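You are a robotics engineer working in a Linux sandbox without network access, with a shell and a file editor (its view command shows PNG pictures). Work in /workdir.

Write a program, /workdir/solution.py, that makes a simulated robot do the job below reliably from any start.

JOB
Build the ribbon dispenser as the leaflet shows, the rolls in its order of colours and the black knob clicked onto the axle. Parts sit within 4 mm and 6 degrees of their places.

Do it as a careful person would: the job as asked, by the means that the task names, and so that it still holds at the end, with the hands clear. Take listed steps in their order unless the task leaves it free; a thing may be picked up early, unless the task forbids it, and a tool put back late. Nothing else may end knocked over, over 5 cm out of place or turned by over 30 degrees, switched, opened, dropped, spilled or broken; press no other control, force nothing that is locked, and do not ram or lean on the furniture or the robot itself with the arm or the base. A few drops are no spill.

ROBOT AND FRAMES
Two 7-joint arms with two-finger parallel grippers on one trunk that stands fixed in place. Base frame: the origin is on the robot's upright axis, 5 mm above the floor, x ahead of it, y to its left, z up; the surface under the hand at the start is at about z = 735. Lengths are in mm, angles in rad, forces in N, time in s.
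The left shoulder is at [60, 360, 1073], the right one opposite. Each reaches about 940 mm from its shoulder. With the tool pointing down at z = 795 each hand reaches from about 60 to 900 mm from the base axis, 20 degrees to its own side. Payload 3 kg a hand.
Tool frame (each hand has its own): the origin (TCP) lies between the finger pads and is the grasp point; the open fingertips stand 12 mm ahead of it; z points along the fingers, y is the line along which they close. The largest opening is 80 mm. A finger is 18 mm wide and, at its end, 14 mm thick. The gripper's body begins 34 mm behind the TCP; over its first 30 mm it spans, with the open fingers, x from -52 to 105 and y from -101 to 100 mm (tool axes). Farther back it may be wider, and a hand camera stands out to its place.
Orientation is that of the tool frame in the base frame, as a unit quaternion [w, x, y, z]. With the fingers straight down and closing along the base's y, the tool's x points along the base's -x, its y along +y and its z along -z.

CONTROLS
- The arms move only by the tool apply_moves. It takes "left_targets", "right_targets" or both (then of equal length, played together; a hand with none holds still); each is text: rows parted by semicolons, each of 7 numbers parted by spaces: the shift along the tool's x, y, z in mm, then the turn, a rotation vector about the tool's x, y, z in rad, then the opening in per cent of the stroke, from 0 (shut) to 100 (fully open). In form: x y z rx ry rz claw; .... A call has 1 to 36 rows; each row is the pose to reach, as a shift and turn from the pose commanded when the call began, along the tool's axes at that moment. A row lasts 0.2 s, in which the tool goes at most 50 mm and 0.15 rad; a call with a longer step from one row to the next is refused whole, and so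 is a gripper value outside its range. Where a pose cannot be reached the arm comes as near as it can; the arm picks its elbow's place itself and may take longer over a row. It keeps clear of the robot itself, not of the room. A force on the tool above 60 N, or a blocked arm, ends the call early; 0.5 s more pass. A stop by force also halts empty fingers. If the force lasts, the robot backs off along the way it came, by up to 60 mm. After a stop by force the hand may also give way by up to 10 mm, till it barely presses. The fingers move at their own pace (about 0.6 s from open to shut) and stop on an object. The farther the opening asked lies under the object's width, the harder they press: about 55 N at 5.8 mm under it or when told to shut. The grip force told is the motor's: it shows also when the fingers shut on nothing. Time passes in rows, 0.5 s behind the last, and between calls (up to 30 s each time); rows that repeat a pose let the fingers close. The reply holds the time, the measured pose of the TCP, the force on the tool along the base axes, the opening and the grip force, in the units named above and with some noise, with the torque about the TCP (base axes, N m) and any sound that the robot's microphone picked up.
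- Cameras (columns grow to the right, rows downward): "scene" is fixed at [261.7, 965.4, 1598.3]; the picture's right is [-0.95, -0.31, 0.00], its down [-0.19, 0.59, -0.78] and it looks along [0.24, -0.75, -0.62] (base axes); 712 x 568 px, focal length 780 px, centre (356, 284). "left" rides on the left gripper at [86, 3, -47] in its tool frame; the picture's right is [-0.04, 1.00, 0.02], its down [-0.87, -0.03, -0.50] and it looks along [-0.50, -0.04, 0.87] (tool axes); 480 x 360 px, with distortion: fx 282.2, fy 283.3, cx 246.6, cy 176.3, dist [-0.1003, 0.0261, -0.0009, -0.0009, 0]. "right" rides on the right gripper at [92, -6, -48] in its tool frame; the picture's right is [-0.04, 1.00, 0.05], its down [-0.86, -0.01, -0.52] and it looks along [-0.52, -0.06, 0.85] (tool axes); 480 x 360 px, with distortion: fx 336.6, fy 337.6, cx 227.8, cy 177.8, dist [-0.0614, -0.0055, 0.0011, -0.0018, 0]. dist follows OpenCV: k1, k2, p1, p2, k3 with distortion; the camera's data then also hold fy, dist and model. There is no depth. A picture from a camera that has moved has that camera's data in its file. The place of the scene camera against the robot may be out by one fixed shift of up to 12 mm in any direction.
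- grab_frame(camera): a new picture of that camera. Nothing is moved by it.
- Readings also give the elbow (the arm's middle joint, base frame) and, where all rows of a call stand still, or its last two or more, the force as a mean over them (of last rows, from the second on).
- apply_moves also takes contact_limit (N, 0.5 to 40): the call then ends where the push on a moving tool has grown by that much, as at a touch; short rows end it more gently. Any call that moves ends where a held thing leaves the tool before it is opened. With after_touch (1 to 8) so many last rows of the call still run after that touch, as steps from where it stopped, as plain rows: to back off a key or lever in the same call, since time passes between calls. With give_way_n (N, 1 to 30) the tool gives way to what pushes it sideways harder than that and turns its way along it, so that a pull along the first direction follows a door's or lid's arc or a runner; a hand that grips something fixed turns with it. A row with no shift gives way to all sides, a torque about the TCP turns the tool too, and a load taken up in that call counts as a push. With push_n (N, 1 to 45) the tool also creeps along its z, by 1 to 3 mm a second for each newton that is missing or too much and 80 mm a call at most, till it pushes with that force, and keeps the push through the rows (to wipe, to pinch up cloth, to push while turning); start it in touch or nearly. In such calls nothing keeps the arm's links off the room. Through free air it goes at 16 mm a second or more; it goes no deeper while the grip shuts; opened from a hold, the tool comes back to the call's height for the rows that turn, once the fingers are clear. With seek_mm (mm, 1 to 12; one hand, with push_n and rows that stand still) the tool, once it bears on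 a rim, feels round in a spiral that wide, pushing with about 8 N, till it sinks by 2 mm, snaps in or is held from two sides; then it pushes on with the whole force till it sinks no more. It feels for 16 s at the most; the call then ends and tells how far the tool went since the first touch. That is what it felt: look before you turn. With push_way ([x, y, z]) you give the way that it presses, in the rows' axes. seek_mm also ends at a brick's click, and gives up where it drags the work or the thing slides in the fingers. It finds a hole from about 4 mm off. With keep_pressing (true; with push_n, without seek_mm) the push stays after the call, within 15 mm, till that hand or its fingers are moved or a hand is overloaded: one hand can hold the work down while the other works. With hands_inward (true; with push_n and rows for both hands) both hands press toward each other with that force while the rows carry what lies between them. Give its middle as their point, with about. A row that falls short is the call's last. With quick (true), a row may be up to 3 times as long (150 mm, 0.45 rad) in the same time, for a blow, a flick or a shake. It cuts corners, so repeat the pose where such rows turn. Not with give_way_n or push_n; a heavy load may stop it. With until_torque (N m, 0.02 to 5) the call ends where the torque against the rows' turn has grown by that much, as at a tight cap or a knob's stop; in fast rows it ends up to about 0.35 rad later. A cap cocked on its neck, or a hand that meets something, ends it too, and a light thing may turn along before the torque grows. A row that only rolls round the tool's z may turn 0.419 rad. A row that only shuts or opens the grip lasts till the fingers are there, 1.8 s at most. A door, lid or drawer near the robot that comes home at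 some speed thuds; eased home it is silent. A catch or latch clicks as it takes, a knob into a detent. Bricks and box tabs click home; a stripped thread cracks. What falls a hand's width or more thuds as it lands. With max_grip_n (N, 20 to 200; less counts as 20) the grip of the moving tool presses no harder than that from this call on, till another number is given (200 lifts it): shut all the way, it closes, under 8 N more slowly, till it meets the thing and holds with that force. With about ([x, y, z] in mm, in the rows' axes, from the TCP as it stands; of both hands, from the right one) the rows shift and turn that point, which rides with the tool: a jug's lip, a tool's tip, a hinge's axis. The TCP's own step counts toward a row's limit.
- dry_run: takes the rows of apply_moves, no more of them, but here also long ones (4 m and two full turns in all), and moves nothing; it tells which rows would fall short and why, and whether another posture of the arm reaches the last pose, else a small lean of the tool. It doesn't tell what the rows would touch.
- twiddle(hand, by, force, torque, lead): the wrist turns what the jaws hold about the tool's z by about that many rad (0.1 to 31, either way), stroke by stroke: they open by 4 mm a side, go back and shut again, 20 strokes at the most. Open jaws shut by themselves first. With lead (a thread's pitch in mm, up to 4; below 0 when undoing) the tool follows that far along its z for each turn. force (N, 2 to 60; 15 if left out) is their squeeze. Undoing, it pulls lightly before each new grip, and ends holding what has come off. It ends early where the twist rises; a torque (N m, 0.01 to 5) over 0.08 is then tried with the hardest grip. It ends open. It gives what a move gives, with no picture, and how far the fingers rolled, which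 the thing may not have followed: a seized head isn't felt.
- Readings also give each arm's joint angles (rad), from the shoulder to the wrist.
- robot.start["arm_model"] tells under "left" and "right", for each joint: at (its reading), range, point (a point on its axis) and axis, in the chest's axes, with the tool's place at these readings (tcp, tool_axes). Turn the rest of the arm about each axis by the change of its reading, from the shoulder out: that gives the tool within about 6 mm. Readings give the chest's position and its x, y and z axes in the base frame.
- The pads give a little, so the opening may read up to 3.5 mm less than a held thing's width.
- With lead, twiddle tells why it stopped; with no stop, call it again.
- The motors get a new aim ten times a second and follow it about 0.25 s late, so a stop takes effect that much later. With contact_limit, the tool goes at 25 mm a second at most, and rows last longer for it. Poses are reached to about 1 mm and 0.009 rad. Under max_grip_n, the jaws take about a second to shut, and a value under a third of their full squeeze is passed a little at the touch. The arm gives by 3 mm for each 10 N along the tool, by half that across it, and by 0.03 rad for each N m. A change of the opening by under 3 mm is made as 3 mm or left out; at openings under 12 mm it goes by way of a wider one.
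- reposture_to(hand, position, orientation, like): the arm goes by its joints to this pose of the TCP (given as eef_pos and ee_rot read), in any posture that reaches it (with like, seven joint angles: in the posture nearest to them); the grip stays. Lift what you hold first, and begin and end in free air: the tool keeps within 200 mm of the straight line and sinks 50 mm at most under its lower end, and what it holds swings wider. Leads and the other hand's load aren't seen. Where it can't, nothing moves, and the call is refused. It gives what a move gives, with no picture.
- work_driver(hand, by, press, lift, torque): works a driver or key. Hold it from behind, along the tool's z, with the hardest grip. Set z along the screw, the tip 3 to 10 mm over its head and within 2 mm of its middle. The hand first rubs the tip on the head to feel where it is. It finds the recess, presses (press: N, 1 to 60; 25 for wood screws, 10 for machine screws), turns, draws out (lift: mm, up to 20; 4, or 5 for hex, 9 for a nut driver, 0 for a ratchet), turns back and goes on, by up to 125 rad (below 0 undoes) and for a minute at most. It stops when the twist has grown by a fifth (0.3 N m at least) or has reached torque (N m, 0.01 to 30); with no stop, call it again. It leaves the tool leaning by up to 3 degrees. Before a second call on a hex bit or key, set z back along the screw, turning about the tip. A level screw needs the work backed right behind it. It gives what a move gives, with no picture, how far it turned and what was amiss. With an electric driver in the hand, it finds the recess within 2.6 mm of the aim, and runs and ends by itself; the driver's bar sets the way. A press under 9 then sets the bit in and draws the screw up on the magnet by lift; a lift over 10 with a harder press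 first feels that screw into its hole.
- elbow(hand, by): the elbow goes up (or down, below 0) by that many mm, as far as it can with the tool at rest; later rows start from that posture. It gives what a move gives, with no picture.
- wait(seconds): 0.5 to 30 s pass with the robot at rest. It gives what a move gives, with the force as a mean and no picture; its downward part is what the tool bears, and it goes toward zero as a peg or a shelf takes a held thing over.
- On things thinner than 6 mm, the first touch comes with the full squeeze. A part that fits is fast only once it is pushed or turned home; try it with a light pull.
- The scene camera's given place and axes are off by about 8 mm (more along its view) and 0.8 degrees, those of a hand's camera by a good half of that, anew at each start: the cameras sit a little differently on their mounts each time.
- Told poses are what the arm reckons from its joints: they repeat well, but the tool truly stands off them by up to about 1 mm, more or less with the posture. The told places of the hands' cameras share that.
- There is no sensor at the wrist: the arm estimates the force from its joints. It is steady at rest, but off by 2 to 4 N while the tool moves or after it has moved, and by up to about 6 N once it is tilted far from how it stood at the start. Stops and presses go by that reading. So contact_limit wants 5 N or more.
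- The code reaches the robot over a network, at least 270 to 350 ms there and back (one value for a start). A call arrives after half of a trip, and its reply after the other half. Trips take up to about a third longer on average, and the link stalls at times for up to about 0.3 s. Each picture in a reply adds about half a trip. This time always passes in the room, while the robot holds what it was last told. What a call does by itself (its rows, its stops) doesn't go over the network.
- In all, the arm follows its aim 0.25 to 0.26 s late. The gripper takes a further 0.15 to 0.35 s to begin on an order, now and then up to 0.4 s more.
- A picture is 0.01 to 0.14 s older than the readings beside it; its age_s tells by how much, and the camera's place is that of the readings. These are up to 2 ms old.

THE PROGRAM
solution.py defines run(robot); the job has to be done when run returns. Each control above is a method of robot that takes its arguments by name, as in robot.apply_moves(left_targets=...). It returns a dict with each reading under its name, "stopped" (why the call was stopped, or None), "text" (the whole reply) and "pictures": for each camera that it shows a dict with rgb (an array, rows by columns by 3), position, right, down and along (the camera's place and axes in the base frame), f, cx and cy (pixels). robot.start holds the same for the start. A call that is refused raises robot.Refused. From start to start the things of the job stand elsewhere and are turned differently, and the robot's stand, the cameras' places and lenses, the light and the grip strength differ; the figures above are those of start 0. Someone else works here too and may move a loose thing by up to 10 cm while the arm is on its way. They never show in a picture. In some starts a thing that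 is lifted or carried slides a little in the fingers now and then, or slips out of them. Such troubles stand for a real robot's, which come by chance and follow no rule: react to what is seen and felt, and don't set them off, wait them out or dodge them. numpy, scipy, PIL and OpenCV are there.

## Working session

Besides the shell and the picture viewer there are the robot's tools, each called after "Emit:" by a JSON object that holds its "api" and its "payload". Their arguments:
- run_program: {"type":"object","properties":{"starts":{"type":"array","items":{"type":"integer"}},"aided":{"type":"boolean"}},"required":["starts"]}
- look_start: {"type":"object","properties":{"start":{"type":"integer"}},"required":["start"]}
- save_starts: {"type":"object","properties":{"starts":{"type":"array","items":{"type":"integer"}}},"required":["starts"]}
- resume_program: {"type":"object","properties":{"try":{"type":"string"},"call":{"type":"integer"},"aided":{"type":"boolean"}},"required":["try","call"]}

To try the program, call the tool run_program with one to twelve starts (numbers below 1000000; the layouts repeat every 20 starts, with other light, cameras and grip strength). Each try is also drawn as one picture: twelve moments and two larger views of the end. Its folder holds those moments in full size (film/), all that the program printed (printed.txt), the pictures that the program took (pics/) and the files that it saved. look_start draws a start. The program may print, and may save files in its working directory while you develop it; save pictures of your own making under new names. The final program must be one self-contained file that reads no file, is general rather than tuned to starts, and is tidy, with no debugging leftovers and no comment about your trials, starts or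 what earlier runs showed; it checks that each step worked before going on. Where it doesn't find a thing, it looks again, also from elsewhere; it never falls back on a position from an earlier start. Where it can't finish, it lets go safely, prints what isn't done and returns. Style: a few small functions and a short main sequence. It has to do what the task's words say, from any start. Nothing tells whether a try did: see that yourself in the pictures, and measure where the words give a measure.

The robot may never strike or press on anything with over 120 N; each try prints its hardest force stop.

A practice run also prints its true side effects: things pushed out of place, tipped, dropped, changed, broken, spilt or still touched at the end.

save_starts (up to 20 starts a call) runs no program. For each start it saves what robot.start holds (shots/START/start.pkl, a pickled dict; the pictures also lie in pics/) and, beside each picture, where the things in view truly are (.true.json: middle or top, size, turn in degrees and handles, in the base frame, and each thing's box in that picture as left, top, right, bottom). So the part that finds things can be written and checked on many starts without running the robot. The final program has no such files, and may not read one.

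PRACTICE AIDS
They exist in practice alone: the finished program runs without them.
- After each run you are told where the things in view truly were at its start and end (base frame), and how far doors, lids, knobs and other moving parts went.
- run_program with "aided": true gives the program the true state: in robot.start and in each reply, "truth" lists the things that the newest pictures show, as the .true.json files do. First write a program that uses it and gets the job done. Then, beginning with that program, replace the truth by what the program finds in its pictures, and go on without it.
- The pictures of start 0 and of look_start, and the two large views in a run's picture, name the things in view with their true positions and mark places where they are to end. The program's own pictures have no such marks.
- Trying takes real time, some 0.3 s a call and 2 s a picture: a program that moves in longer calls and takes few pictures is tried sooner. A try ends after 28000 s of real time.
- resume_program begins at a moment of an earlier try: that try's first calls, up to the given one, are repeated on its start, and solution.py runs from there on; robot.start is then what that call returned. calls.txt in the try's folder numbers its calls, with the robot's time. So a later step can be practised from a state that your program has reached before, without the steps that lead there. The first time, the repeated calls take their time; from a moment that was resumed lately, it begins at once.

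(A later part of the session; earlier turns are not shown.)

```bash
cd /workdir; cat src/50_arm.py src/55_bench.py
```

```text
# ---------------------------------------------------------------- arms

STROKE = 80.0
HOME_X, HOME_Y = 410, 365
ROW_MM, ROW_DEGREES, MOST_ROWS = 42.0, 7.5, 23
JOINT_BULGE = 125
HAND_EXTREMES = np.array([(x, y, z, 1) for x, y in ((110, 0), (-60, 0), (0, 103), (0, -103)) for z in (-35, -230)])


class Trouble(Exception):
    """A step did not work."""


class NoWay(Trouble):
    """No move was found for a step."""


class Arm:
    def __init__(self, robot, side):
        self.robot, self.side = robot, side
        self.sign = 1 if side == "left" else -1
        chest = frame(np.transpose(robot.start["chest axes"]), robot.start["chest position"])
        self.shoulder = carry(chest, [60, 360 * self.sign, 0])
        self.home = shift(HOME_X, HOME_Y * self.sign, 1100) @ aimed(0, 5)
        self.porch = shift(140, -30 * self.sign) @ self.home
        self.posture = [-0.25 * self.sign, -0.6, 0.22 * self.sign, 2.55, 0.12 * self.sign, 1.3, -0.12 * self.sign]
        self.wall, self.missed, self.snaps = shift(y=620 * self.sign), [], 0
        self.read(robot.start)
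        self.aim, self.opening = self.pose, STROKE
        self.camera = Camera(inv(self.pose) @ told_pose(robot.start["pictures"][side]))

    def read(self, reply):
        w, x, y, z = reply[self.side + "_ee_rot"]
        self.pose = frame(Rotation.from_quat([x, y, z, w]).as_matrix(), reply[self.side + "_eef_pos"])
        self.width, self.elbow, self.reply = reply[self.side + "_grip_width"], reply[self.side + "_elbow"], reply
        self.snaps += "snap" in reply.get("text", "")

    def hand(self, margin=0):
        return Body(hand_shape(round(self.width), margin), self.pose)

    def wrist(self, poses):
        """The wrist's place, its bearing from the shoulder, and its roll off the middle of its range."""
        across, closing, along, place = np.moveaxis(poses[..., :3, :], -1, 0)
        flange = place - 207 * along
        forearm = unit((flange - self.shoulder) * [1, 1, 0]) - 0.45 * Z
        offset = unit(np.cross(along, np.cross(forearm, along)))
        roll = np.degrees(np.arctan2(-(offset * closing).sum(-1), -(offset * across).sum(-1))) + 45 * self.sign
        return flange - 88 * offset, heading(forearm), (roll + 180) % 360 - 180

    def underside(self, poses):
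        """The lowest point of the wrist's housing, which dips as the axis of its joint tilts."""
        place = self.wrist(poses)[0]
        axis = unit(np.cross(poses[..., :3, 2], place - poses[..., :3, 3]))
        return place - (72 + 75 * np.abs(axis[..., 2:])) * Z

    def room(self, points):
        """How far points are from the wall on this arm's side."""
        return -self.sign * carry(inv(self.wall), points)[..., 1]

    def strain(self, poses):
        """How awkward poses are for this arm; infinite where they are out of its reach."""
        place, _, roll = self.wrist(poses)
        distance = np.linalg.norm(place - self.shoulder, axis=-1)
        strain = 3 * ramp(distance, 660, 718) + 3 * ramp(distance, 310, 235) + 3 * ramp(np.abs(roll), 100, 160)
        beyond = (distance > 718) | (distance < 235) | (np.abs(roll) > 160)
        extremes = np.swapaxes(poses[..., :3, :] @ HAND_EXTREMES.T, -1, -2)
        at_other_home = (extremes[..., 0] < HOME_X + 115) & (self.sign * extremes[..., 1] < 150 - HOME_Y)
        beyond |= (at_other_home | (self.room(extremes) < 15)).any(-1) | (self.room(place) < JOINT_BULGE + 15)
        for missed in self.missed:
            beyond |= np.all(np.linalg.norm(poses - missed, axis=-2) < [0.15, 0.15, 0.15, 40], axis=-1)
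        return np.where(beyond, np.inf, strain)

    def coordinates(self, pose):
        """Place, swing and spin of a pose; straight lines in these keep the wrist within its range."""
        axis = np.cross(-Z, pose[:3, 2])
        swing = unit(axis) * np.arctan2(np.linalg.norm(axis), -pose[2, 2])
        spin = heading(Rotation.from_rotvec(-swing).apply(-pose[:3, 0]))
        _, bearing, roll = self.wrist(pose)
        spin += 360 * round((bearing + roll - 45 * self.sign - spin) / 360)
        return np.r_[pose[:3, 3], swing, spin]

    def way(self, targets, stride):
        """Poses, a row apart, that lead through the targets."""
        poses, stops = [], [self.coordinates(pose) for pose in (self.aim, *targets)]
        for a, b in zip(stops, stops[1:]):
            degrees = np.degrees(np.linalg.norm((b - a)[3:6])) + abs((b - a)[6])
            count = int(max(np.linalg.norm((b - a)[:3]) / ROW_MM, degrees / ROW_DEGREES) / stride) + 1
            poses += [twist(c[:6]) @ aimed(c[6]) for c in np.linspace(a, b, count + 1)[1:]]
        return poses

    def rows(self, poses):
        rows = np.array([[*between(self.aim, pose), 100 * self.opening / STROKE] for pose in poses])
        for before, spin in zip(rows[:, 3:6], rows[1:, 3:6]):
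            if np.linalg.norm(spin - before) > np.pi:
                spin -= 2 * np.pi * unit(spin)
        return {self.side + "_targets": "; ".join(" ".join("%.5f" % v for v in row) for row in rows)}

    def reaches(self, *targets):
        try:
            return "every row is in reach" in self.robot.dry_run(**self.rows(self.way(targets, 7)))["text"]
        except self.robot.Refused:
            return False

    def send(self, poses, **options):
        """Play rows; true if all of them ran."""
        self.read(self.robot.apply_moves(**self.rows(poses), **options))
        whole = not self.reply["stopped"] and "out of reach" not in self.reply["text"]
        self.aim = poses[-1] if whole else self.pose
        return whole

    def move(self, *targets, stride=1.0, **options):
        """Go through the targets, keeping an eye on the elbow; true if nothing stopped the arm."""
        poses = self.way(targets, stride)
        while poses:
            if stride == 1 and not options and self.room(self.elbow) < JOINT_BULGE + 40:
                self.tuck_in()
            count = int(np.clip((self.room(self.elbow) - JOINT_BULGE) / (14 * stride), 2, MOST_ROWS))
            if not self.send(poses[:count], **options):
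                return False
            del poses[:count]
        return True

    def go(self, *targets, **options):
        self.move(*targets, **options)
        if max(gap(targets[-1], self.pose)) > 3.5:
            raise Trouble(f"the {self.side} arm did not get to its aim")

    def grip(self, opening):
        self.opening = float(np.clip(opening, 0, STROKE))
        self.send([self.aim] * 2)

    def reposture(self, pose, joints):
        """Go to a pose by the joints, in the posture nearest to the given one."""
        orientation = np.roll(Rotation.from_matrix(pose[:3, :3]).as_quat(), 1).tolist()
        with contextlib.suppress(self.robot.Refused):
            self.read(self.robot.reposture_to(hand=self.side, position=pose[:3, 3].tolist(),
                                              orientation=orientation, like=joints))
            self.aim = self.pose if self.reply["stopped"] else pose

    def tuck_in(self):
        """Swing an elbow that has wandered outward back in, with the tool at rest."""
        first, second, third, *others = map(float, self.reply[self.side + "_joint angles"])
        swing = min(max(third, -0.45), 0.45)
        if abs(swing) > 0.1:
            self.reposture(self.aim, [first + swing, second, third - swing, *others])


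# ---------------------------------------------------------------- moving about over the table

MIDDLE = np.array([680.0, 0.0, 735.0])
HEADROOM = 112.0


class Relief:
    """The height of the things on the table, on a grid of 1 mm."""

    corner, size = np.array([150, -900]), np.array([1200, 1800])

    def __init__(self, bodies, floor):
        self.heights = np.full(self.size, floor, np.float32)
        for body in bodies:
            for planes, corners in zip(body.shape.planes, np.split(body.corners, body.shape.breaks)):
                self.add(planes @ inv(body.pose), corners[:, :2] - self.corner)

    def add(self, planes, corners):
        (x0, y0), (x1, y1) = np.clip([corners.min(0), corners.max(0) + 1], 0, self.size).astype(int)
        cells = np.moveaxis(np.mgrid[x0:x1, y0:y1], 0, 2) + self.corner
        slope = planes[:, 2] + 1e-9
        crossing = -(cells @ planes[:, :2].T + planes[:, 3]) / slope
        top, bottom = crossing[..., slope > 0].min(2), crossing[..., slope < 0].max(2)
        self.heights[x0:x1, y0:y1] = np.maximum(self.heights[x0:x1, y0:y1], top * (top > bottom))

    def grown(self, margin):
        new = copy.copy(self)
        new.heights = (cv2.dilate if margin > 0 else cv2.erode)(self.heights, np.ones([2 * abs(margin) + 1] * 2))
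        return new

    def roomy(self):
        return self.grown(3)

    def wide(self):
        return self.grown(10)

    def vast(self):
        return self.grown(70)

    def lean(self):
        return self.grown(-3)

    def gaps(self, poses, points):
        """How high points are above the relief, for each of many poses."""
        x, y, z = (np.float32(poses[:, k, :3]) @ points.T + np.float32(poses[:, k, 3:]) for k in range(3))
        cells = [np.clip(v + (0.5 - c), 0, n - 1).astype(np.int32) for v, c, n in zip((x, y), self.corner, self.size)]
        return z - self.heights[tuple(cells)]

    def misfit(self, poses, shape, slack):
        """By how much more than the slack a shape would float above the relief or, below 0, be sunk in it."""
        points = np.vstack([shape.samples(50)[:, :3], shape.samples(9)[:, :3] / 4])
        sunk = np.minimum(self.lean.gaps(poses, points).min(1) + slack, 0)
        return sunk + np.maximum(self.roomy.gaps(poses, points).min(1) - slack - 40, 0)

    def clears(self, poses, points, least=0.0):
        clear = np.ones(len(poses), bool)
        for some in np.split(points, range(84, len(points), 400)):
            clear[clear] = self.gaps(poses[clear], some).min(1) >= least
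        return clear


class Bench:
    """The two arms and what is known of the things before them."""

    def __init__(self, robot):
        self.robot = robot
        self.arms = self.left, self.right = Arm(robot, "left"), Arm(robot, "right")
        self.things, self.table = [], MIDDLE[2]

    def other(self, arm):
        return self.right if arm is self.left else self.left

    def load(self, arm):
        return next((thing for thing in self.things if thing.holder is arm), None)

    def besides(self, *bodies):
        return [thing for thing in self.things if thing not in bodies and thing.holder not in filter(None, bodies)]

    def relief(self, part):
        return Relief(self.besides(part), self.table)

    def airspace(self, arm):
        """What an arm has to stay above on its way: the level of all parts, the leaflet, the other hand."""
        tall = [thing for thing in self.besides(self.load(arm)) if thing.corners[:, 2].max() > self.table + HEADROOM]
        return Relief(tall + [self.other(arm).hand()], self.table + HEADROOM).grown(22)

    def bulk(self, arm):
        """Points on an arm's hand and on what it holds."""
        part = self.load(arm)
        points = hand_shape(STROKE).edges[::8, :3]
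        return np.float32(np.vstack([points, carry(part.offset, part.points[::3])]) if part else points)

    def above(self, pose, height=130):
        return shift(z=max(0, self.table + height - pose[2, 3])) @ pose

    def travel(self, arm, target, *onward):
        """Take an arm up, across and down to a pose, provided that it can also go on from there."""
        for way in itertools.islice(self.routes(arm, target), 3):
            if arm.reaches(*way, *onward):
                return arm.go(*way)
        arm.missed += [target, *onward]
        raise Trouble(f"the {arm.side} arm found no way")

    def routes(self, arm, target):
        """The lowest clear way to a pose, then ways that swing nearer to the robot."""
        airspace, bulk = self.airspace(arm), self.bulk(arm)
        for back in (0, 120, 240):
            for height in (130, 160, 200, 260, 340):
                up, over = self.above(arm.aim, height), self.above(target, height)
                way = [up, *[shift(-back * ramp(pose[0, 3], 350, 750)) @ pose for pose in (up, over) if back], over]
                if airspace.clears(np.array(arm.way(way, 0.5)[len(arm.way([up], 0.5)):]), bulk).all():
                    yield way + [target]
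                    break

    def park(self, *arms):
        """Take arms home; one that holds something waits over the table, so that nothing can fall to the floor."""
        for arm in arms:
            if self.load(arm):
                wait = shift(self.boards[self.arms.index(arm)].pose[0, 3], HOME_Y * arm.sign, self.table + 190) @ aimed(0)
                arm.move(*next(self.routes(arm, wait), [self.above(arm.aim, 190)]))
            elif gap(arm.aim, arm.home)[0] > 5:
                ways = itertools.chain(self.routes(arm, arm.porch), self.routes(arm, arm.home))
                arm.move(*next(ways, [self.above(arm.aim, 300)]))
                if arm.pose[2, 3] > self.table + HEADROOM + 70:
                    arm.reposture(arm.home, arm.posture)

    def picture(self, arm):
        picture = self.robot.grab_frame(camera=arm.side)["pictures"][arm.side]
        return View(picture, arm.camera, [arm.hand(3), self.other(arm).hand(3)])

    def look(self, arm, point, directions, distance=170, past=(), unlike=()):
        """Take a picture of a point: as nearly as can be along one of the directions, past some bodies, unlike others."""
        turns = [aimed(yaw, lean) for yaw in range(0, 360, 15) for lean in (-40, -28, -15, 0, 15, 30)]
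        aims = [inv(shift(*carry(arm.camera.mount, np.array([0, -0.1, 1]) * (distance + more))))
                for more in (0, 40, 90, 150, 250)]
        poses = (shift(*point) @ np.array(turns)[:, None] @ np.array(aims)).reshape(-1, 4, 4)
        sights = point - (poses @ arm.camera.mount)[:, :3, 3]
        cost = (arm.strain(poses) + np.linalg.norm(sights, axis=1) / 60
                + 3 * np.arccos(0.999 * (unit(sights) @ unit(np.array(directions)).T).max(1))
                + 2 * sum(ramp(unit(sights) @ unit(direction), 0.92, 1) for direction in unlike)
                + 10 * sum(body.hides(point, point - sights) for body in past)
                + 20 * ramp(arm.sign * (poses[:, 1] - self.other(arm).pose[1]) @ [0, 0, -180, 1], 280, 200))
        cost[~self.airspace(arm).clears(poses, self.bulk(arm), 5)] = np.inf
        for choice in np.argsort(cost)[:min(6, np.isfinite(cost).sum())]:
            with contextlib.suppress(Trouble):
                self.travel(arm, poses[choice])
                return self.picture(arm)
        raise Trouble(f"the {arm.side} arm found no place to look from")

    def look_around(self, arm, point, yaws, distance, past=(), slant=27):
        """Pictures of a point from several sides; the yaws count from the arm's bearing to it."""
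        self.park(self.other(arm))
        bearing, views = heading(point - arm.shoulder), []
        for yaw in yaws:
            unlike = [point - view.pose[:3, 3] for view in views] + [-Z] * (slant > 20)
            views.append(self.look(arm, point, [aimed(bearing + yaw, -slant)[:3, 2]], distance, past, unlike))
        return views

    def nearest(self, point):
        return min(self.arms, key=lambda arm: np.linalg.norm(point - arm.shoulder) + 1000 * bool(self.load(arm)))
```

```bash
cd /workdir; cat src/60_survey.py src/65_track.py src/70_plan.py
```

```text
# ---------------------------------------------------------------- finding things

OVERVIEWS = ((450, 365, 1100, 5), (640, 365, 1060, 10), (640, 110, 1060, 10), (560, 60, 1060, -25), (450, 110, 1100, 5))
FAR_OFF, GIVING_WAY = 1000, 0.6
PRINTED_ROLLS = np.linspace([(26.5, 208.5, 0), (26.5, 77.5, 0)], [(70.8, 198.7, 0), (71, 66.5, 0)], 6)


def sweep(bench, aside=0):
    """Pictures of the whole table from high above."""
    views = []
    bench.park(*bench.arms)
    for arm in bench.arms:
        for x, y, z, lean in () if bench.load(arm) else OVERVIEWS:
            arm.go(shift(x - aside / 2, y * arm.sign, z) @ aimed(arm.sign * aside * (y - 200) / 600, lean))
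            views.append(bench.picture(arm))
        bench.park(arm)
    return views


def find(bench, body, views, radius, rests=(SAME,), heights=(0, 6, 6, 12)):
    """Search the views for a body within a radius of where it was thought to be; true if the match is sound."""
    count, random = int(np.clip(0.7 * radius ** 2 * len(rests), 3000, 150000)), np.random.default_rng(0)
    ground, before = Relief([] if isinstance(body, Base) else bench.besides(body), bench.table + min(heights)), body.pose
    seeds = np.array(rests)[random.integers(len(rests), size=count)]
    seeds[:, :3, :3] = Rotation.from_rotvec(random.uniform(0, 2 * np.pi, (count, 1)) * Z).as_matrix() @ seeds[:, :3, :3]
    seeds[:, :2, 3] = before[:2, 3] + random.uniform(-radius, radius, (count, 2))
    seeds[:, 2, 3] = bench.table + random.choice(heights, count) - (seeds[:, 2, :3] @ body.shape.corners.T).min(1)
    seeds[:, 2, 3] -= ground.misfit(seeds, body.shape, 11)
    for view in views:
        view.explain(bench.besides(body))
    locate(body, seeds, views, body.leeway, bench.things, ground)
    sound = body.support + body.score > 0.82 and body.support * body.score > 0.14
    log("find", body, sound, radius, views)
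    if not sound:
        body.pose = before
    elif body not in bench.things:
        bench.things.append(body)
    return sound


def find_fixture(bench, body, views, heights=(0,)):
    """Find one of the large things, looking again from elsewhere if need be."""
    for aside in (0, 60, 120):
        if find(bench, body, sweep(bench, aside) if aside else views, 300 + aside, heights=heights):
            return body
    raise Trouble(f"the {body.name} was not found")


def find_walls(bench, views):
    """Find the table's edge on each side, well beyond the things on it; a wall is taken to stand there."""
    corners = np.vstack([thing.corners for thing in bench.things if thing is not bench.leaflet])
    for arm in bench.arms:
        lines = [shift(700, y * arm.sign, bench.table) @ turn(Z, angle)
                 for y in range(FAR_OFF, 480, -3) for angle in np.linspace(-12, 12, 49)]
        lines = [line for line in lines if (arm.sign * carry(inv(line), corners)[:, 1]).max() < -140] or lines[:1]
        points, sums = np.array([carry(line, np.c_[-200:301:10] * X) for line in lines]), np.zeros((2, len(lines)))
        for view in views:
            pixels = view.project(points)
            at = view.index(pixels)
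            edge = view.edge_maps[1][(direction_of(np.gradient(pixels, axis=1)), *at)]
            sums += (edge * view.open[at]).sum(1), view.open[at].sum(1)
        arm.wall = lines[np.argmax(np.maximum(sums[0] / (sums[1] + 15), 0.4))]
        log("wall", arm.wall[1, 3], heading(arm.wall[:, 0]), (sums[0] / (sums[1] + 15)).max())


def measure_base(bench, views):
    """Find the base and the leaflet; the base tells the table's height, the kit's size and the cameras' errors."""
    scale = 0.96
    rough = find_fixture(bench, Fixture("base", base_shape().scaled(scale), MIDDLE), views, range(-15, 25))
    bench.table, centre = rough.pose[2, 3], rough.pose[:3, 3]
    bench.leaflet = Fixture("leaflet", leaflet_shape(), MIDDLE + 300 * X)
    find_fixture(bench, bench.leaflet, views[3::5], (-12, -6, 0, 6))
    find_walls(bench, views)
    views = [view for view in views if view.shows(centre)]
    for arm in bench.arms:
        views += bench.look_around(arm, centre, (-90, -30, 30, 90), 170, slant=42)
        views += bench.look_around(arm, centre, (80, 0, -80), 170, slant=15)
    scale *= calibrate(rough, views)
    if rough.support < 0.7:
        raise Trouble("the pictures of the base do not agree")
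    with contextlib.suppress(Trouble):
        rough.pose = shift(z=feel_height(bench, rough.pose @ shift(0, -44 * scale, FLOOR_Z * scale))) @ rough.pose
        scale *= fit({rough: GROUNDED}, views, reaches=(4, 3, 3, 2, 2), calibrate=True)
    bench.base = bench.things[0] = Base(scale)
    bench.base.pose, bench.table, bench.scale = rough.pose, rough.pose[2, 3], scale


def feel_height(bench, spot):
    """How much higher than it was seen a level spot lies, from a light touch of the shut fingers."""
    arm = bench.nearest(spot[:3, 3])
    tool = min((spot @ shift(z=FINGERTIP) @ aimed(yaw) for yaw in (-90, 90)), key=arm.strain)
    bench.park(bench.other(arm))
    hover(bench, arm, tool)
    for limit in (6, 7, 9):
        arm.opening = 0
        arm.move(shift(z=8) @ tool, stride=0.4, contact_limit=TOUCH)
        arm.move(shift(z=-8) @ tool, stride=0.03, contact_limit=limit)
        rise = arm.pose[2, 3] - tool[2, 3] - GIVING_WAY
        arm.move(bench.above(tool))
        arm.opening = STROKE
        log("felt", rise)
        if abs(rise) < 3.5:
            return rise
    raise Trouble("the base was not felt where it was seen")


def survey(bench):
    """Find the things on the table; returns the parts in the order in which the leaflet adds them."""
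    bench.things = []
    for arm in bench.arms:
        arm.camera.error, arm.missed = np.zeros(6), []
    views = sweep(bench)
    measure_base(bench, views)
    scale = bench.scale
    bench.boards = [find_fixture(bench, Fixture("board", shape.scaled(scale), MIDDLE + 300 * side * Y), views)
                    for shape, side in ((roll_board_shape(), 1), (parts_board_shape(), -1))]
    find_walls(bench, views)
    rolls = [Roll(scale, colour, pocket) for pocket, colour in enumerate(read_leaflet(bench, views))]
    cheeks, rest = [Cheek(scale, end) for end in BOTH], [Axle(scale), Knob(scale), Rail(scale)]
    for board, parts in zip(bench.boards, (rolls, rest[::-1] + cheeks)):
        find_on_board(bench, board, parts, views)
    return cheeks + rolls[::-1] + rest


def find_on_board(bench, board, parts, views):
    centre = board.pose[:3, 3]
    views = [view for view in views if view.shows(centre)][:2]
    for yaws in ((-60, 0, 60), (-110, -30, 30, 110)):
        missing = [part for part in parts if part not in bench.things]
        close = bench.look_around(bench.nearest(centre), centre, yaws, 290) if missing else []
        for part in missing:
            part.holder, part.offset = board, SAME
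            if find(bench, part, close + views, 230, part.rests[:1]):
                part.settle(bench.relief(part))


def read_leaflet(bench, views):
    """The colours of the rolls from left to right, once two close pictures agree on them."""
    fit({bench.leaflet: LOOSE}, views)
    orders = []
    for arm, slant in itertools.chain(zip(bench.arms, (0, 0)), zip(bench.arms, (0.4, -0.4))):
        sheet = bench.leaflet.pose @ SHEET
        bench.park(bench.other(arm))
        view = bench.look(arm, carry(sheet, (50, 160, 0)), [slant * sheet[:3, 0] - sheet[:3, 2]], 270)
        orders.append(printed_order(view, sheet))
        if orders.count(orders[-1]) > 1:
            return orders[-1]
    raise Trouble("the leaflet's order of colours could not be read")


def printed_order(view, sheet):
    readings = []
    for du, dv in itertools.product(range(-3, 4), (-2, 0, 2)):
        pixels = np.float32(view.project(carry(sheet @ shift(du, dv), PRINTED_ROLLS)))
        hue = cv2.cvtColor(cv2.remap(view.image, pixels, None, cv2.INTER_LINEAR), cv2.COLOR_RGB2HSV)[..., 0]
        misfit = np.transpose([np.minimum(hue_match(hue, name), 60).sum(1) for name in HUES])
        pockets, colours = linear_sum_assignment(misfit)
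        readings.append((misfit[pockets, colours].sum(), list(colours)))
    return min(readings)[1]


# ---------------------------------------------------------------- keeping track of parts

# By how much a body may have moved: lying, along the room's axes; held, along the tool's.
NUDGED, PUSHED = (3, 3, 0.02, 2e-4, 2e-4, 0.03), (10, 10, 0.02, 2e-4, 2e-4, 0.1)
FIRM, SLID = (0.15, 0.15, 0.15, 0.003, 0.003, 0.003), (6, 0.1, 10, 0.002, 0.25, 0.002)


def follow(bench, body, views):
    """Fit a body near its supposed pose, or farther off if that is clearly better; false if it does not show."""
    before = body.pose
    pivot, near, far = (body.holder.pose, FIRM, SLID) if body.held else (shift(*before[:3, 3]), NUDGED, PUSHED)
    axes, origin = np.split((inv(before) @ pivot)[:3], [3], axis=1)
    about_pivot = np.block([[axes, np.cross(origin, axes, axis=0)], [0 * axes, axes]])
    moves = np.array([twist(six) for six in np.random.default_rng(0).normal(0, np.linspace(0.1, 1.2, 3000)[:, None] * far)])
    locate(body, pivot @ moves @ inv(pivot) @ before, views, about_pivot * far, bench.things)
    trials = [(0.55 if body is bench.base else 0.4, before), (body.support - 0.1 if body.support > 0.6 else 0, body.pose)]
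    body.pose = before
    fit({body: about_pivot * near}, views, bench.things)
    log("   follow", body, trials[1][0], between(before, trials[1][1]))
    borne_out, pose = max(*trials, (body.support, body.pose), key=lambda trial: trial[0])
    body.pose = before @ twist(between(before, pose) * [1, 1, 1, not body.round, 1, 1])
    return borne_out > trials[0][0]


def at_seat(bench, part, short):
    """The pose of a part that is so many mm short of its seat."""
    return bench.base.pose @ shift(*(-short * part.way_in)) @ part.seat


def shortfall(bench, part):
    return -between(at_seat(bench, part, 0), part.pose)[:3] @ part.way_in


def entered(bench, part):
    short = shortfall(bench, part)
    return part is not bench.base and abs(short) < part.lead and gap(at_seat(bench, part, short), part.pose)[0] < 10


def inspect(bench, part):
    """Look whether a part sits in its place, or else how far short of it; false if it is not in the dispenser."""
    shorts = np.unique(np.maximum(shortfall(bench, part) + np.arange(-16, 17, 4), 0))
    point, trials = carry(at_seat(bench, part, np.median(shorts)), part.landmark), []
    part.pass_to(bench.base)
    views = bench.look_around(bench.nearest(point), point, (-40, 40), 170, bench.besides(part))
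    if not follow(bench, bench.base, views):
        raise Trouble("the base is not where it was seen")
    for short, leeway, favour in [(0, np.diag(FIRM) * 2, 0.1), *[(short, LOOSE / 4, 0) for short in shorts]]:
        part.pose = at_seat(bench, part, short)
        fit({part: leeway}, views, bench.things, (4, 3, 2, 2))
        trials.append((part.support + favour - max(short - shorts[0], 0) / 200, part.pose))
    borne_out, part.pose = max(trials, key=lambda trial: trial[0])
    off = between(part.seat, part.offset) * [1, 1, 1, not part.round, 1, 1]
    log("check", part, bench.base.support, off, [round(float(t[0]), 2) for t in trials], views)
    seated = borne_out > 0.55 and np.linalg.norm(off[:3]) < 3.5 and np.degrees(np.linalg.norm(off[3:])) < 5.5
    part.offset, part.done = part.seat if seated else part.offset, seated and not part.needs_snap
    return borne_out > 0.55


def seek(bench, part):
    """Look closely at a part: where it was thought to be first, then farther and farther off."""
    def found_from(distance, radius):
        spot = np.r_[carry(part.pose, 0.4 * part.landmark)[:2], bench.table + 25]
        views = bench.look_around(bench.nearest(spot), spot, (-75, 0, 75), distance, bench.besides(part))
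        for board in bench.boards:
            if np.linalg.norm(board.pose[:3, 3] - spot) < 200:
                follow(bench, board, views)
        return find(bench, part, views, radius, part.rests)

    part.pass_to(None)
    if not found_from(180, 25):
        for radius in (0, 300, 600):
            if (not radius or find(bench, part, sweep(bench, radius / 8), radius, part.rests)) and found_from(290, 150):
                break
        else:
            raise Trouble(f"the {part.name} was not found")
        found_from(180, 25)
    if isinstance(part, Knob) and hole_is_behind(bench, part):
        part.pose = part.pose @ HALF_TURN
    part.settle(bench.relief(part))


def hole_is_behind(bench, knob):
    """Look at one end of the knob; true if its hole is at the other end than supposed."""
    axis, centre = knob.pose[:3, 0], knob.pose[:3, 3]
    view = bench.look(bench.nearest(centre), centre, [e * axis - 1.1 * Z for e in BOTH], past=bench.besides(knob))
    end = np.sign((view.pose[:3, 3] - centre) @ axis)
    rings = [carry(knob.pose @ spin, bench.scale * np.array([(8.5 * end, 2, 0), (8.5 * end, 7, 0)])) for spin in SPINS]
    middle, around = view.image.mean(2)[view.index(view.project(rings))].T
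    log("   hole", end, unit(view.pose[:3, 3] - centre) @ axis, middle.min() / np.median(around))
    return (middle.min() < 0.6 * np.median(around)) != (end > 0)


def find_again(bench, part):
    if not part.held and not (entered(bench, part) and inspect(bench, part)):
        seek(bench, part)


def take_stock(bench):
    """Look over the whole table, and find anew whatever is no longer where it was."""
    views = sweep(bench)
    for thing in bench.things:
        if not thing.held and thing is not bench.base and support(thing, views, bench.things) < 0.3:
            with contextlib.suppress(Trouble):
                find_again(bench, thing) if isinstance(thing, Part) else find_fixture(bench, thing, views)


# ---------------------------------------------------------------- choosing grasps and places

REGRASP = 12.0
LANE = np.float32([(x, y, 20) for x in range(-170, 350, 6) for y in range(-45, 46, 9)])


def effort(arm, relief, tools, width):
    """What it costs an arm to open or close its hand at each of these poses; infinite where it cannot."""
    lean, tilt = np.degrees(np.arccos(-0.9999 * tools[..., 2, 2])), np.abs(tools[..., 2, 1])
    cost = np.where((lean < 53) & (tilt < 0.55), (lean / 35) ** 2 + 25 * tilt, np.inf)
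    cost[cost > cost.min(-1, keepdims=True) + 3] = np.inf
    fair = tools[cost < np.inf]
    room = relief.vast.gaps(SAME[None], arm.underside(fair))[0]
    cost[cost < np.inf] += arm.strain(fair) + np.where(room > 0, 3 * ramp(room, 30, 0), np.inf)
    for ground, penalty in ((relief, np.inf), (relief.roomy, 2), (relief.wide, 1)):
        cost[cost < np.inf] += np.where(ground.clears(tools[cost < np.inf], hand_points(width), 0.4), 0, penalty)
    return cost


def holds(bench, relief, part, poses, grips):
    """For each arm, grasp and pose of a part: the least effort, and the twin of the pose that gives it."""
    alike = poses[..., None, :, :] @ np.array(part.twins)
    costs = np.array([[effort(arm, relief, alike @ grasp, width) + cost for grasp, width, cost in grips]
                      for arm in bench.arms])
    return costs.min(-1), np.array(part.twins)[costs.argmin(-1)]


def on_table(bench, points, margin=25):
    """Whether points lie between the things known to stand on the table and the edges that were seen beside them."""
    known = [body.corners for body in (bench.base, bench.leaflet, *bench.boards)]
    for arm, board in zip(bench.arms, bench.boards):
        if abs(arm.wall[1, 3]) < FAR_OFF:
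            known.append(carry(arm.wall, carry(inv(arm.wall), board.corners) * X))
    lines = ConvexHull(np.vstack(known)[:, :2]).equations
    return (points[..., :2] @ lines[:, :2].T + lines[:, 2]).max(-1) < -margin


def free_places(bench, part, relief, turns, step):
    """Poses in which a part would lie on level ground with room around it."""
    grid = np.mgrid[420:850:step, -450:451:step, 0:1].reshape(3, -1).T
    grid, places = grid[on_table(bench, grid)], []
    for pose in turns:
        poses = np.array([shift(*point) for point in grid]) @ pose
        flat = np.float32(carry(pose, part.points[::3]) * [1, 1, 0] @ pose[:3, :3])
        low, high = -relief.gaps(poses, flat).max(1), -relief.wide.gaps(poses, flat).min(1)
        poses[:, 2, 3] = high - carry(pose, part.shape.corners)[:, 2].min()
        within = on_table(bench, grid[:, None] + carry(pose, flat[::3]), 0).all(1)
        places += list(poses[within & (high - low < 0.5)])
    return np.reshape(places, (-1, 4, 4))


def stopovers(bench, part, relief):
    """Places to put a part down for a new grasp; first as it will lie there, then tilted either way."""
    turns = [turn(Z, yaw) @ rest for yaw in range(0, 360, 30) for rest in part.rests
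             if yaw == 0 or not (part.round and abs(rest[2, 0]) > 0.9)]
    lying = free_places(bench, part, relief, turns, 50)
    if len(lying) < 15 * len(turns):
        lying = free_places(bench, part, relief, turns, 25)
    for stay in part.stays:
        lying = lying[np.linalg.norm(lying[:, :3, 3] - stay, axis=1) > 40]
    lying = lying[np.argsort(np.hypot(lying[:, 0, 3] - 550, lying[:, 1, 3] / 2), kind="stable")[:30 * len(turns)]]
    stops = np.array([lying @ turn(Y, tilt) for tilt in dict.fromkeys((0, -part.tipping, part.tipping))])
    lowest = (stops[..., 2, :3] @ part.shape.corners.T).min(-1)
    stops[..., 2, 3] += lowest[0] - lowest
    return stops


Move = collections.namedtuple("Move", "arm start end width offset lies")


def plan(bench, part, path, arms):
    """The next move toward having a part in one of the arms, held so that it can follow a path.

    The move ends at the end of the path, or else at a stopover, and then tells how the part lies there.
    """
    relief, held = bench.relief(part), part.held
    grips = part.grasps + [(inv(part.offset), part.width, 0)] if held else part.grasps
    costs, twins = holds(bench, relief, part, np.array([part.pose, *path]), grips)
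    if held:
        costs[..., 0] = np.inf
        costs[bench.arms.index(part.holder), -1, 0] = 0
    onward = finish = costs[..., 1:].max(2) + [[0 if arm in arms else np.inf] for arm in bench.arms]
    if np.isinf(costs[..., 0] + finish).all():
        stops = stopovers(bench, part, relief)
        there, turned = holds(bench, relief, part, stops, grips)
        for _ in range(3):
            via = there + REGRASP + (there[:, :, 0] + onward[..., None]).min((0, 1))
            via[:, :, 1:] += 1
            onward = np.minimum(finish, via.min((2, 3), initial=np.inf))
    choice = cheapest(costs[..., 0] + onward, part)
    arm, (grasp, width, _) = bench.arms[choice[0]], grips[choice[1]]
    start = part.pose @ twins[choice][0] @ grasp
    if finish[choice] < np.inf:
        grasp = twins[choice][-1] @ grasp
        return Move(arm, start, path[-1] @ grasp, width, inv(grasp), None)
    stop = cheapest(via[choice], part)
    grasp = turned[choice][stop] @ grasp
    return Move(arm, start, stops[stop] @ grasp, width, inv(grasp), stops[0, stop[1]])


def cheapest(costs, part):
    if np.isinf(costs).all():
        raise NoWay(f"no way was found to take the {part.name}")
    return np.unravel_index(np.argmin(costs), costs.shape)


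def hindrance(bench, relief, part, pose):
    """The least effort with which a part can be taken at a pose."""
    return holds(bench, relief, part, pose[None], part.grasps)[0].min()


def pushes(bench, part):
    """Ways to push a part along one of its axes, never toward the table's edge: cost, arm and the tool's path.

    Where sliding would not free it, a push high up on a broad side is preferred, which lays it on another face.
    """
    relief, centre, (bottom, top) = bench.relief(part), part.pose[:3, 3], np.percentile(part.corners[:, 2], (0, 100))
    axes = np.vstack([e * (part.pose @ twin)[:3, :3].T for twin in part.twins[::3] for e in BOTH])
    for yaw, distance in itertools.product(np.unique(heading(axes[np.abs(axes[:, 2]) < 0.5]).round()), (35, 70)):
        track = shift(*centre[:2], bottom) @ turn(Z, yaw)
        slid = np.array([track @ shift(x) @ inv(track) @ part.pose for x in range(5, distance + 1, 5)])
        inward = on_table(bench, slid[-1, :3, 3]) or track[:3, 0] @ (MIDDLE - centre) > distance / 2
        if inward and relief.lean.clears(slid, part.points, -2.5).all():
            rear = carry(inv(track), part.corners)[:, 0].min() - 12
            then = hindrance(bench, relief, part, slid[-1])
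            for arm, spin, rise in itertools.product(bench.arms, range(0, 360, 90), np.arange(2, top - bottom - 3, 4)):
                path = np.array([track @ shift(rear + x, 0, FINGERTIP + rise) for x in np.linspace(-10, distance, 6)])
                path, cost = path @ aimed(spin), min(then + rise / 4, 200 - rear - rise) + distance / 35
                yield cost + effort(arm, relief, path[:, None], 0).max(), arm, path


def in_the_lane(bench, part, poses):
    """Whether a part would lie where the axle and the knob are brought to the base, for each of many poses."""
    local = inv(bench.base.pose) @ poses
    x, y, z = (local[:, k, :3] @ part.points.T + local[:, k, 3:] for k in range(3))
    return ((x > LANE[0, 0]) & (x < LANE[-1, 0] - 20) & (np.abs(y) < 35) & (z > LANE[0, 2])).any(1)


def building_site(bench):
    """Where the base faces the robot, within reach of both hands and with room at its ends."""
    base, relief = bench.base, bench.relief(bench.base)
    sites = free_places(bench, base, relief, [turn(Z, yaw) for yaw in range(-130, -49, 5)], 10)
    cost = np.abs(heading(sites[:, :3, 0]) + 90) / 15 + 6 * ~relief.clears(sites, LANE)
    for arm in bench.arms:
        far_end = sites[:, :3, 3] + 60 * arm.sign * sites[:, :3, 0]
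        cost += (np.maximum(np.linalg.norm((far_end - arm.shoulder)[:, :2], axis=1) - 700, 0) / 50) ** 2
    cost += np.abs(sites[:, 0, 3] - 610) / 70 + ~relief.grown(35).clears(sites, base.points, -1)
    return sites[np.argmin(cost)] if len(sites) else base.pose
```

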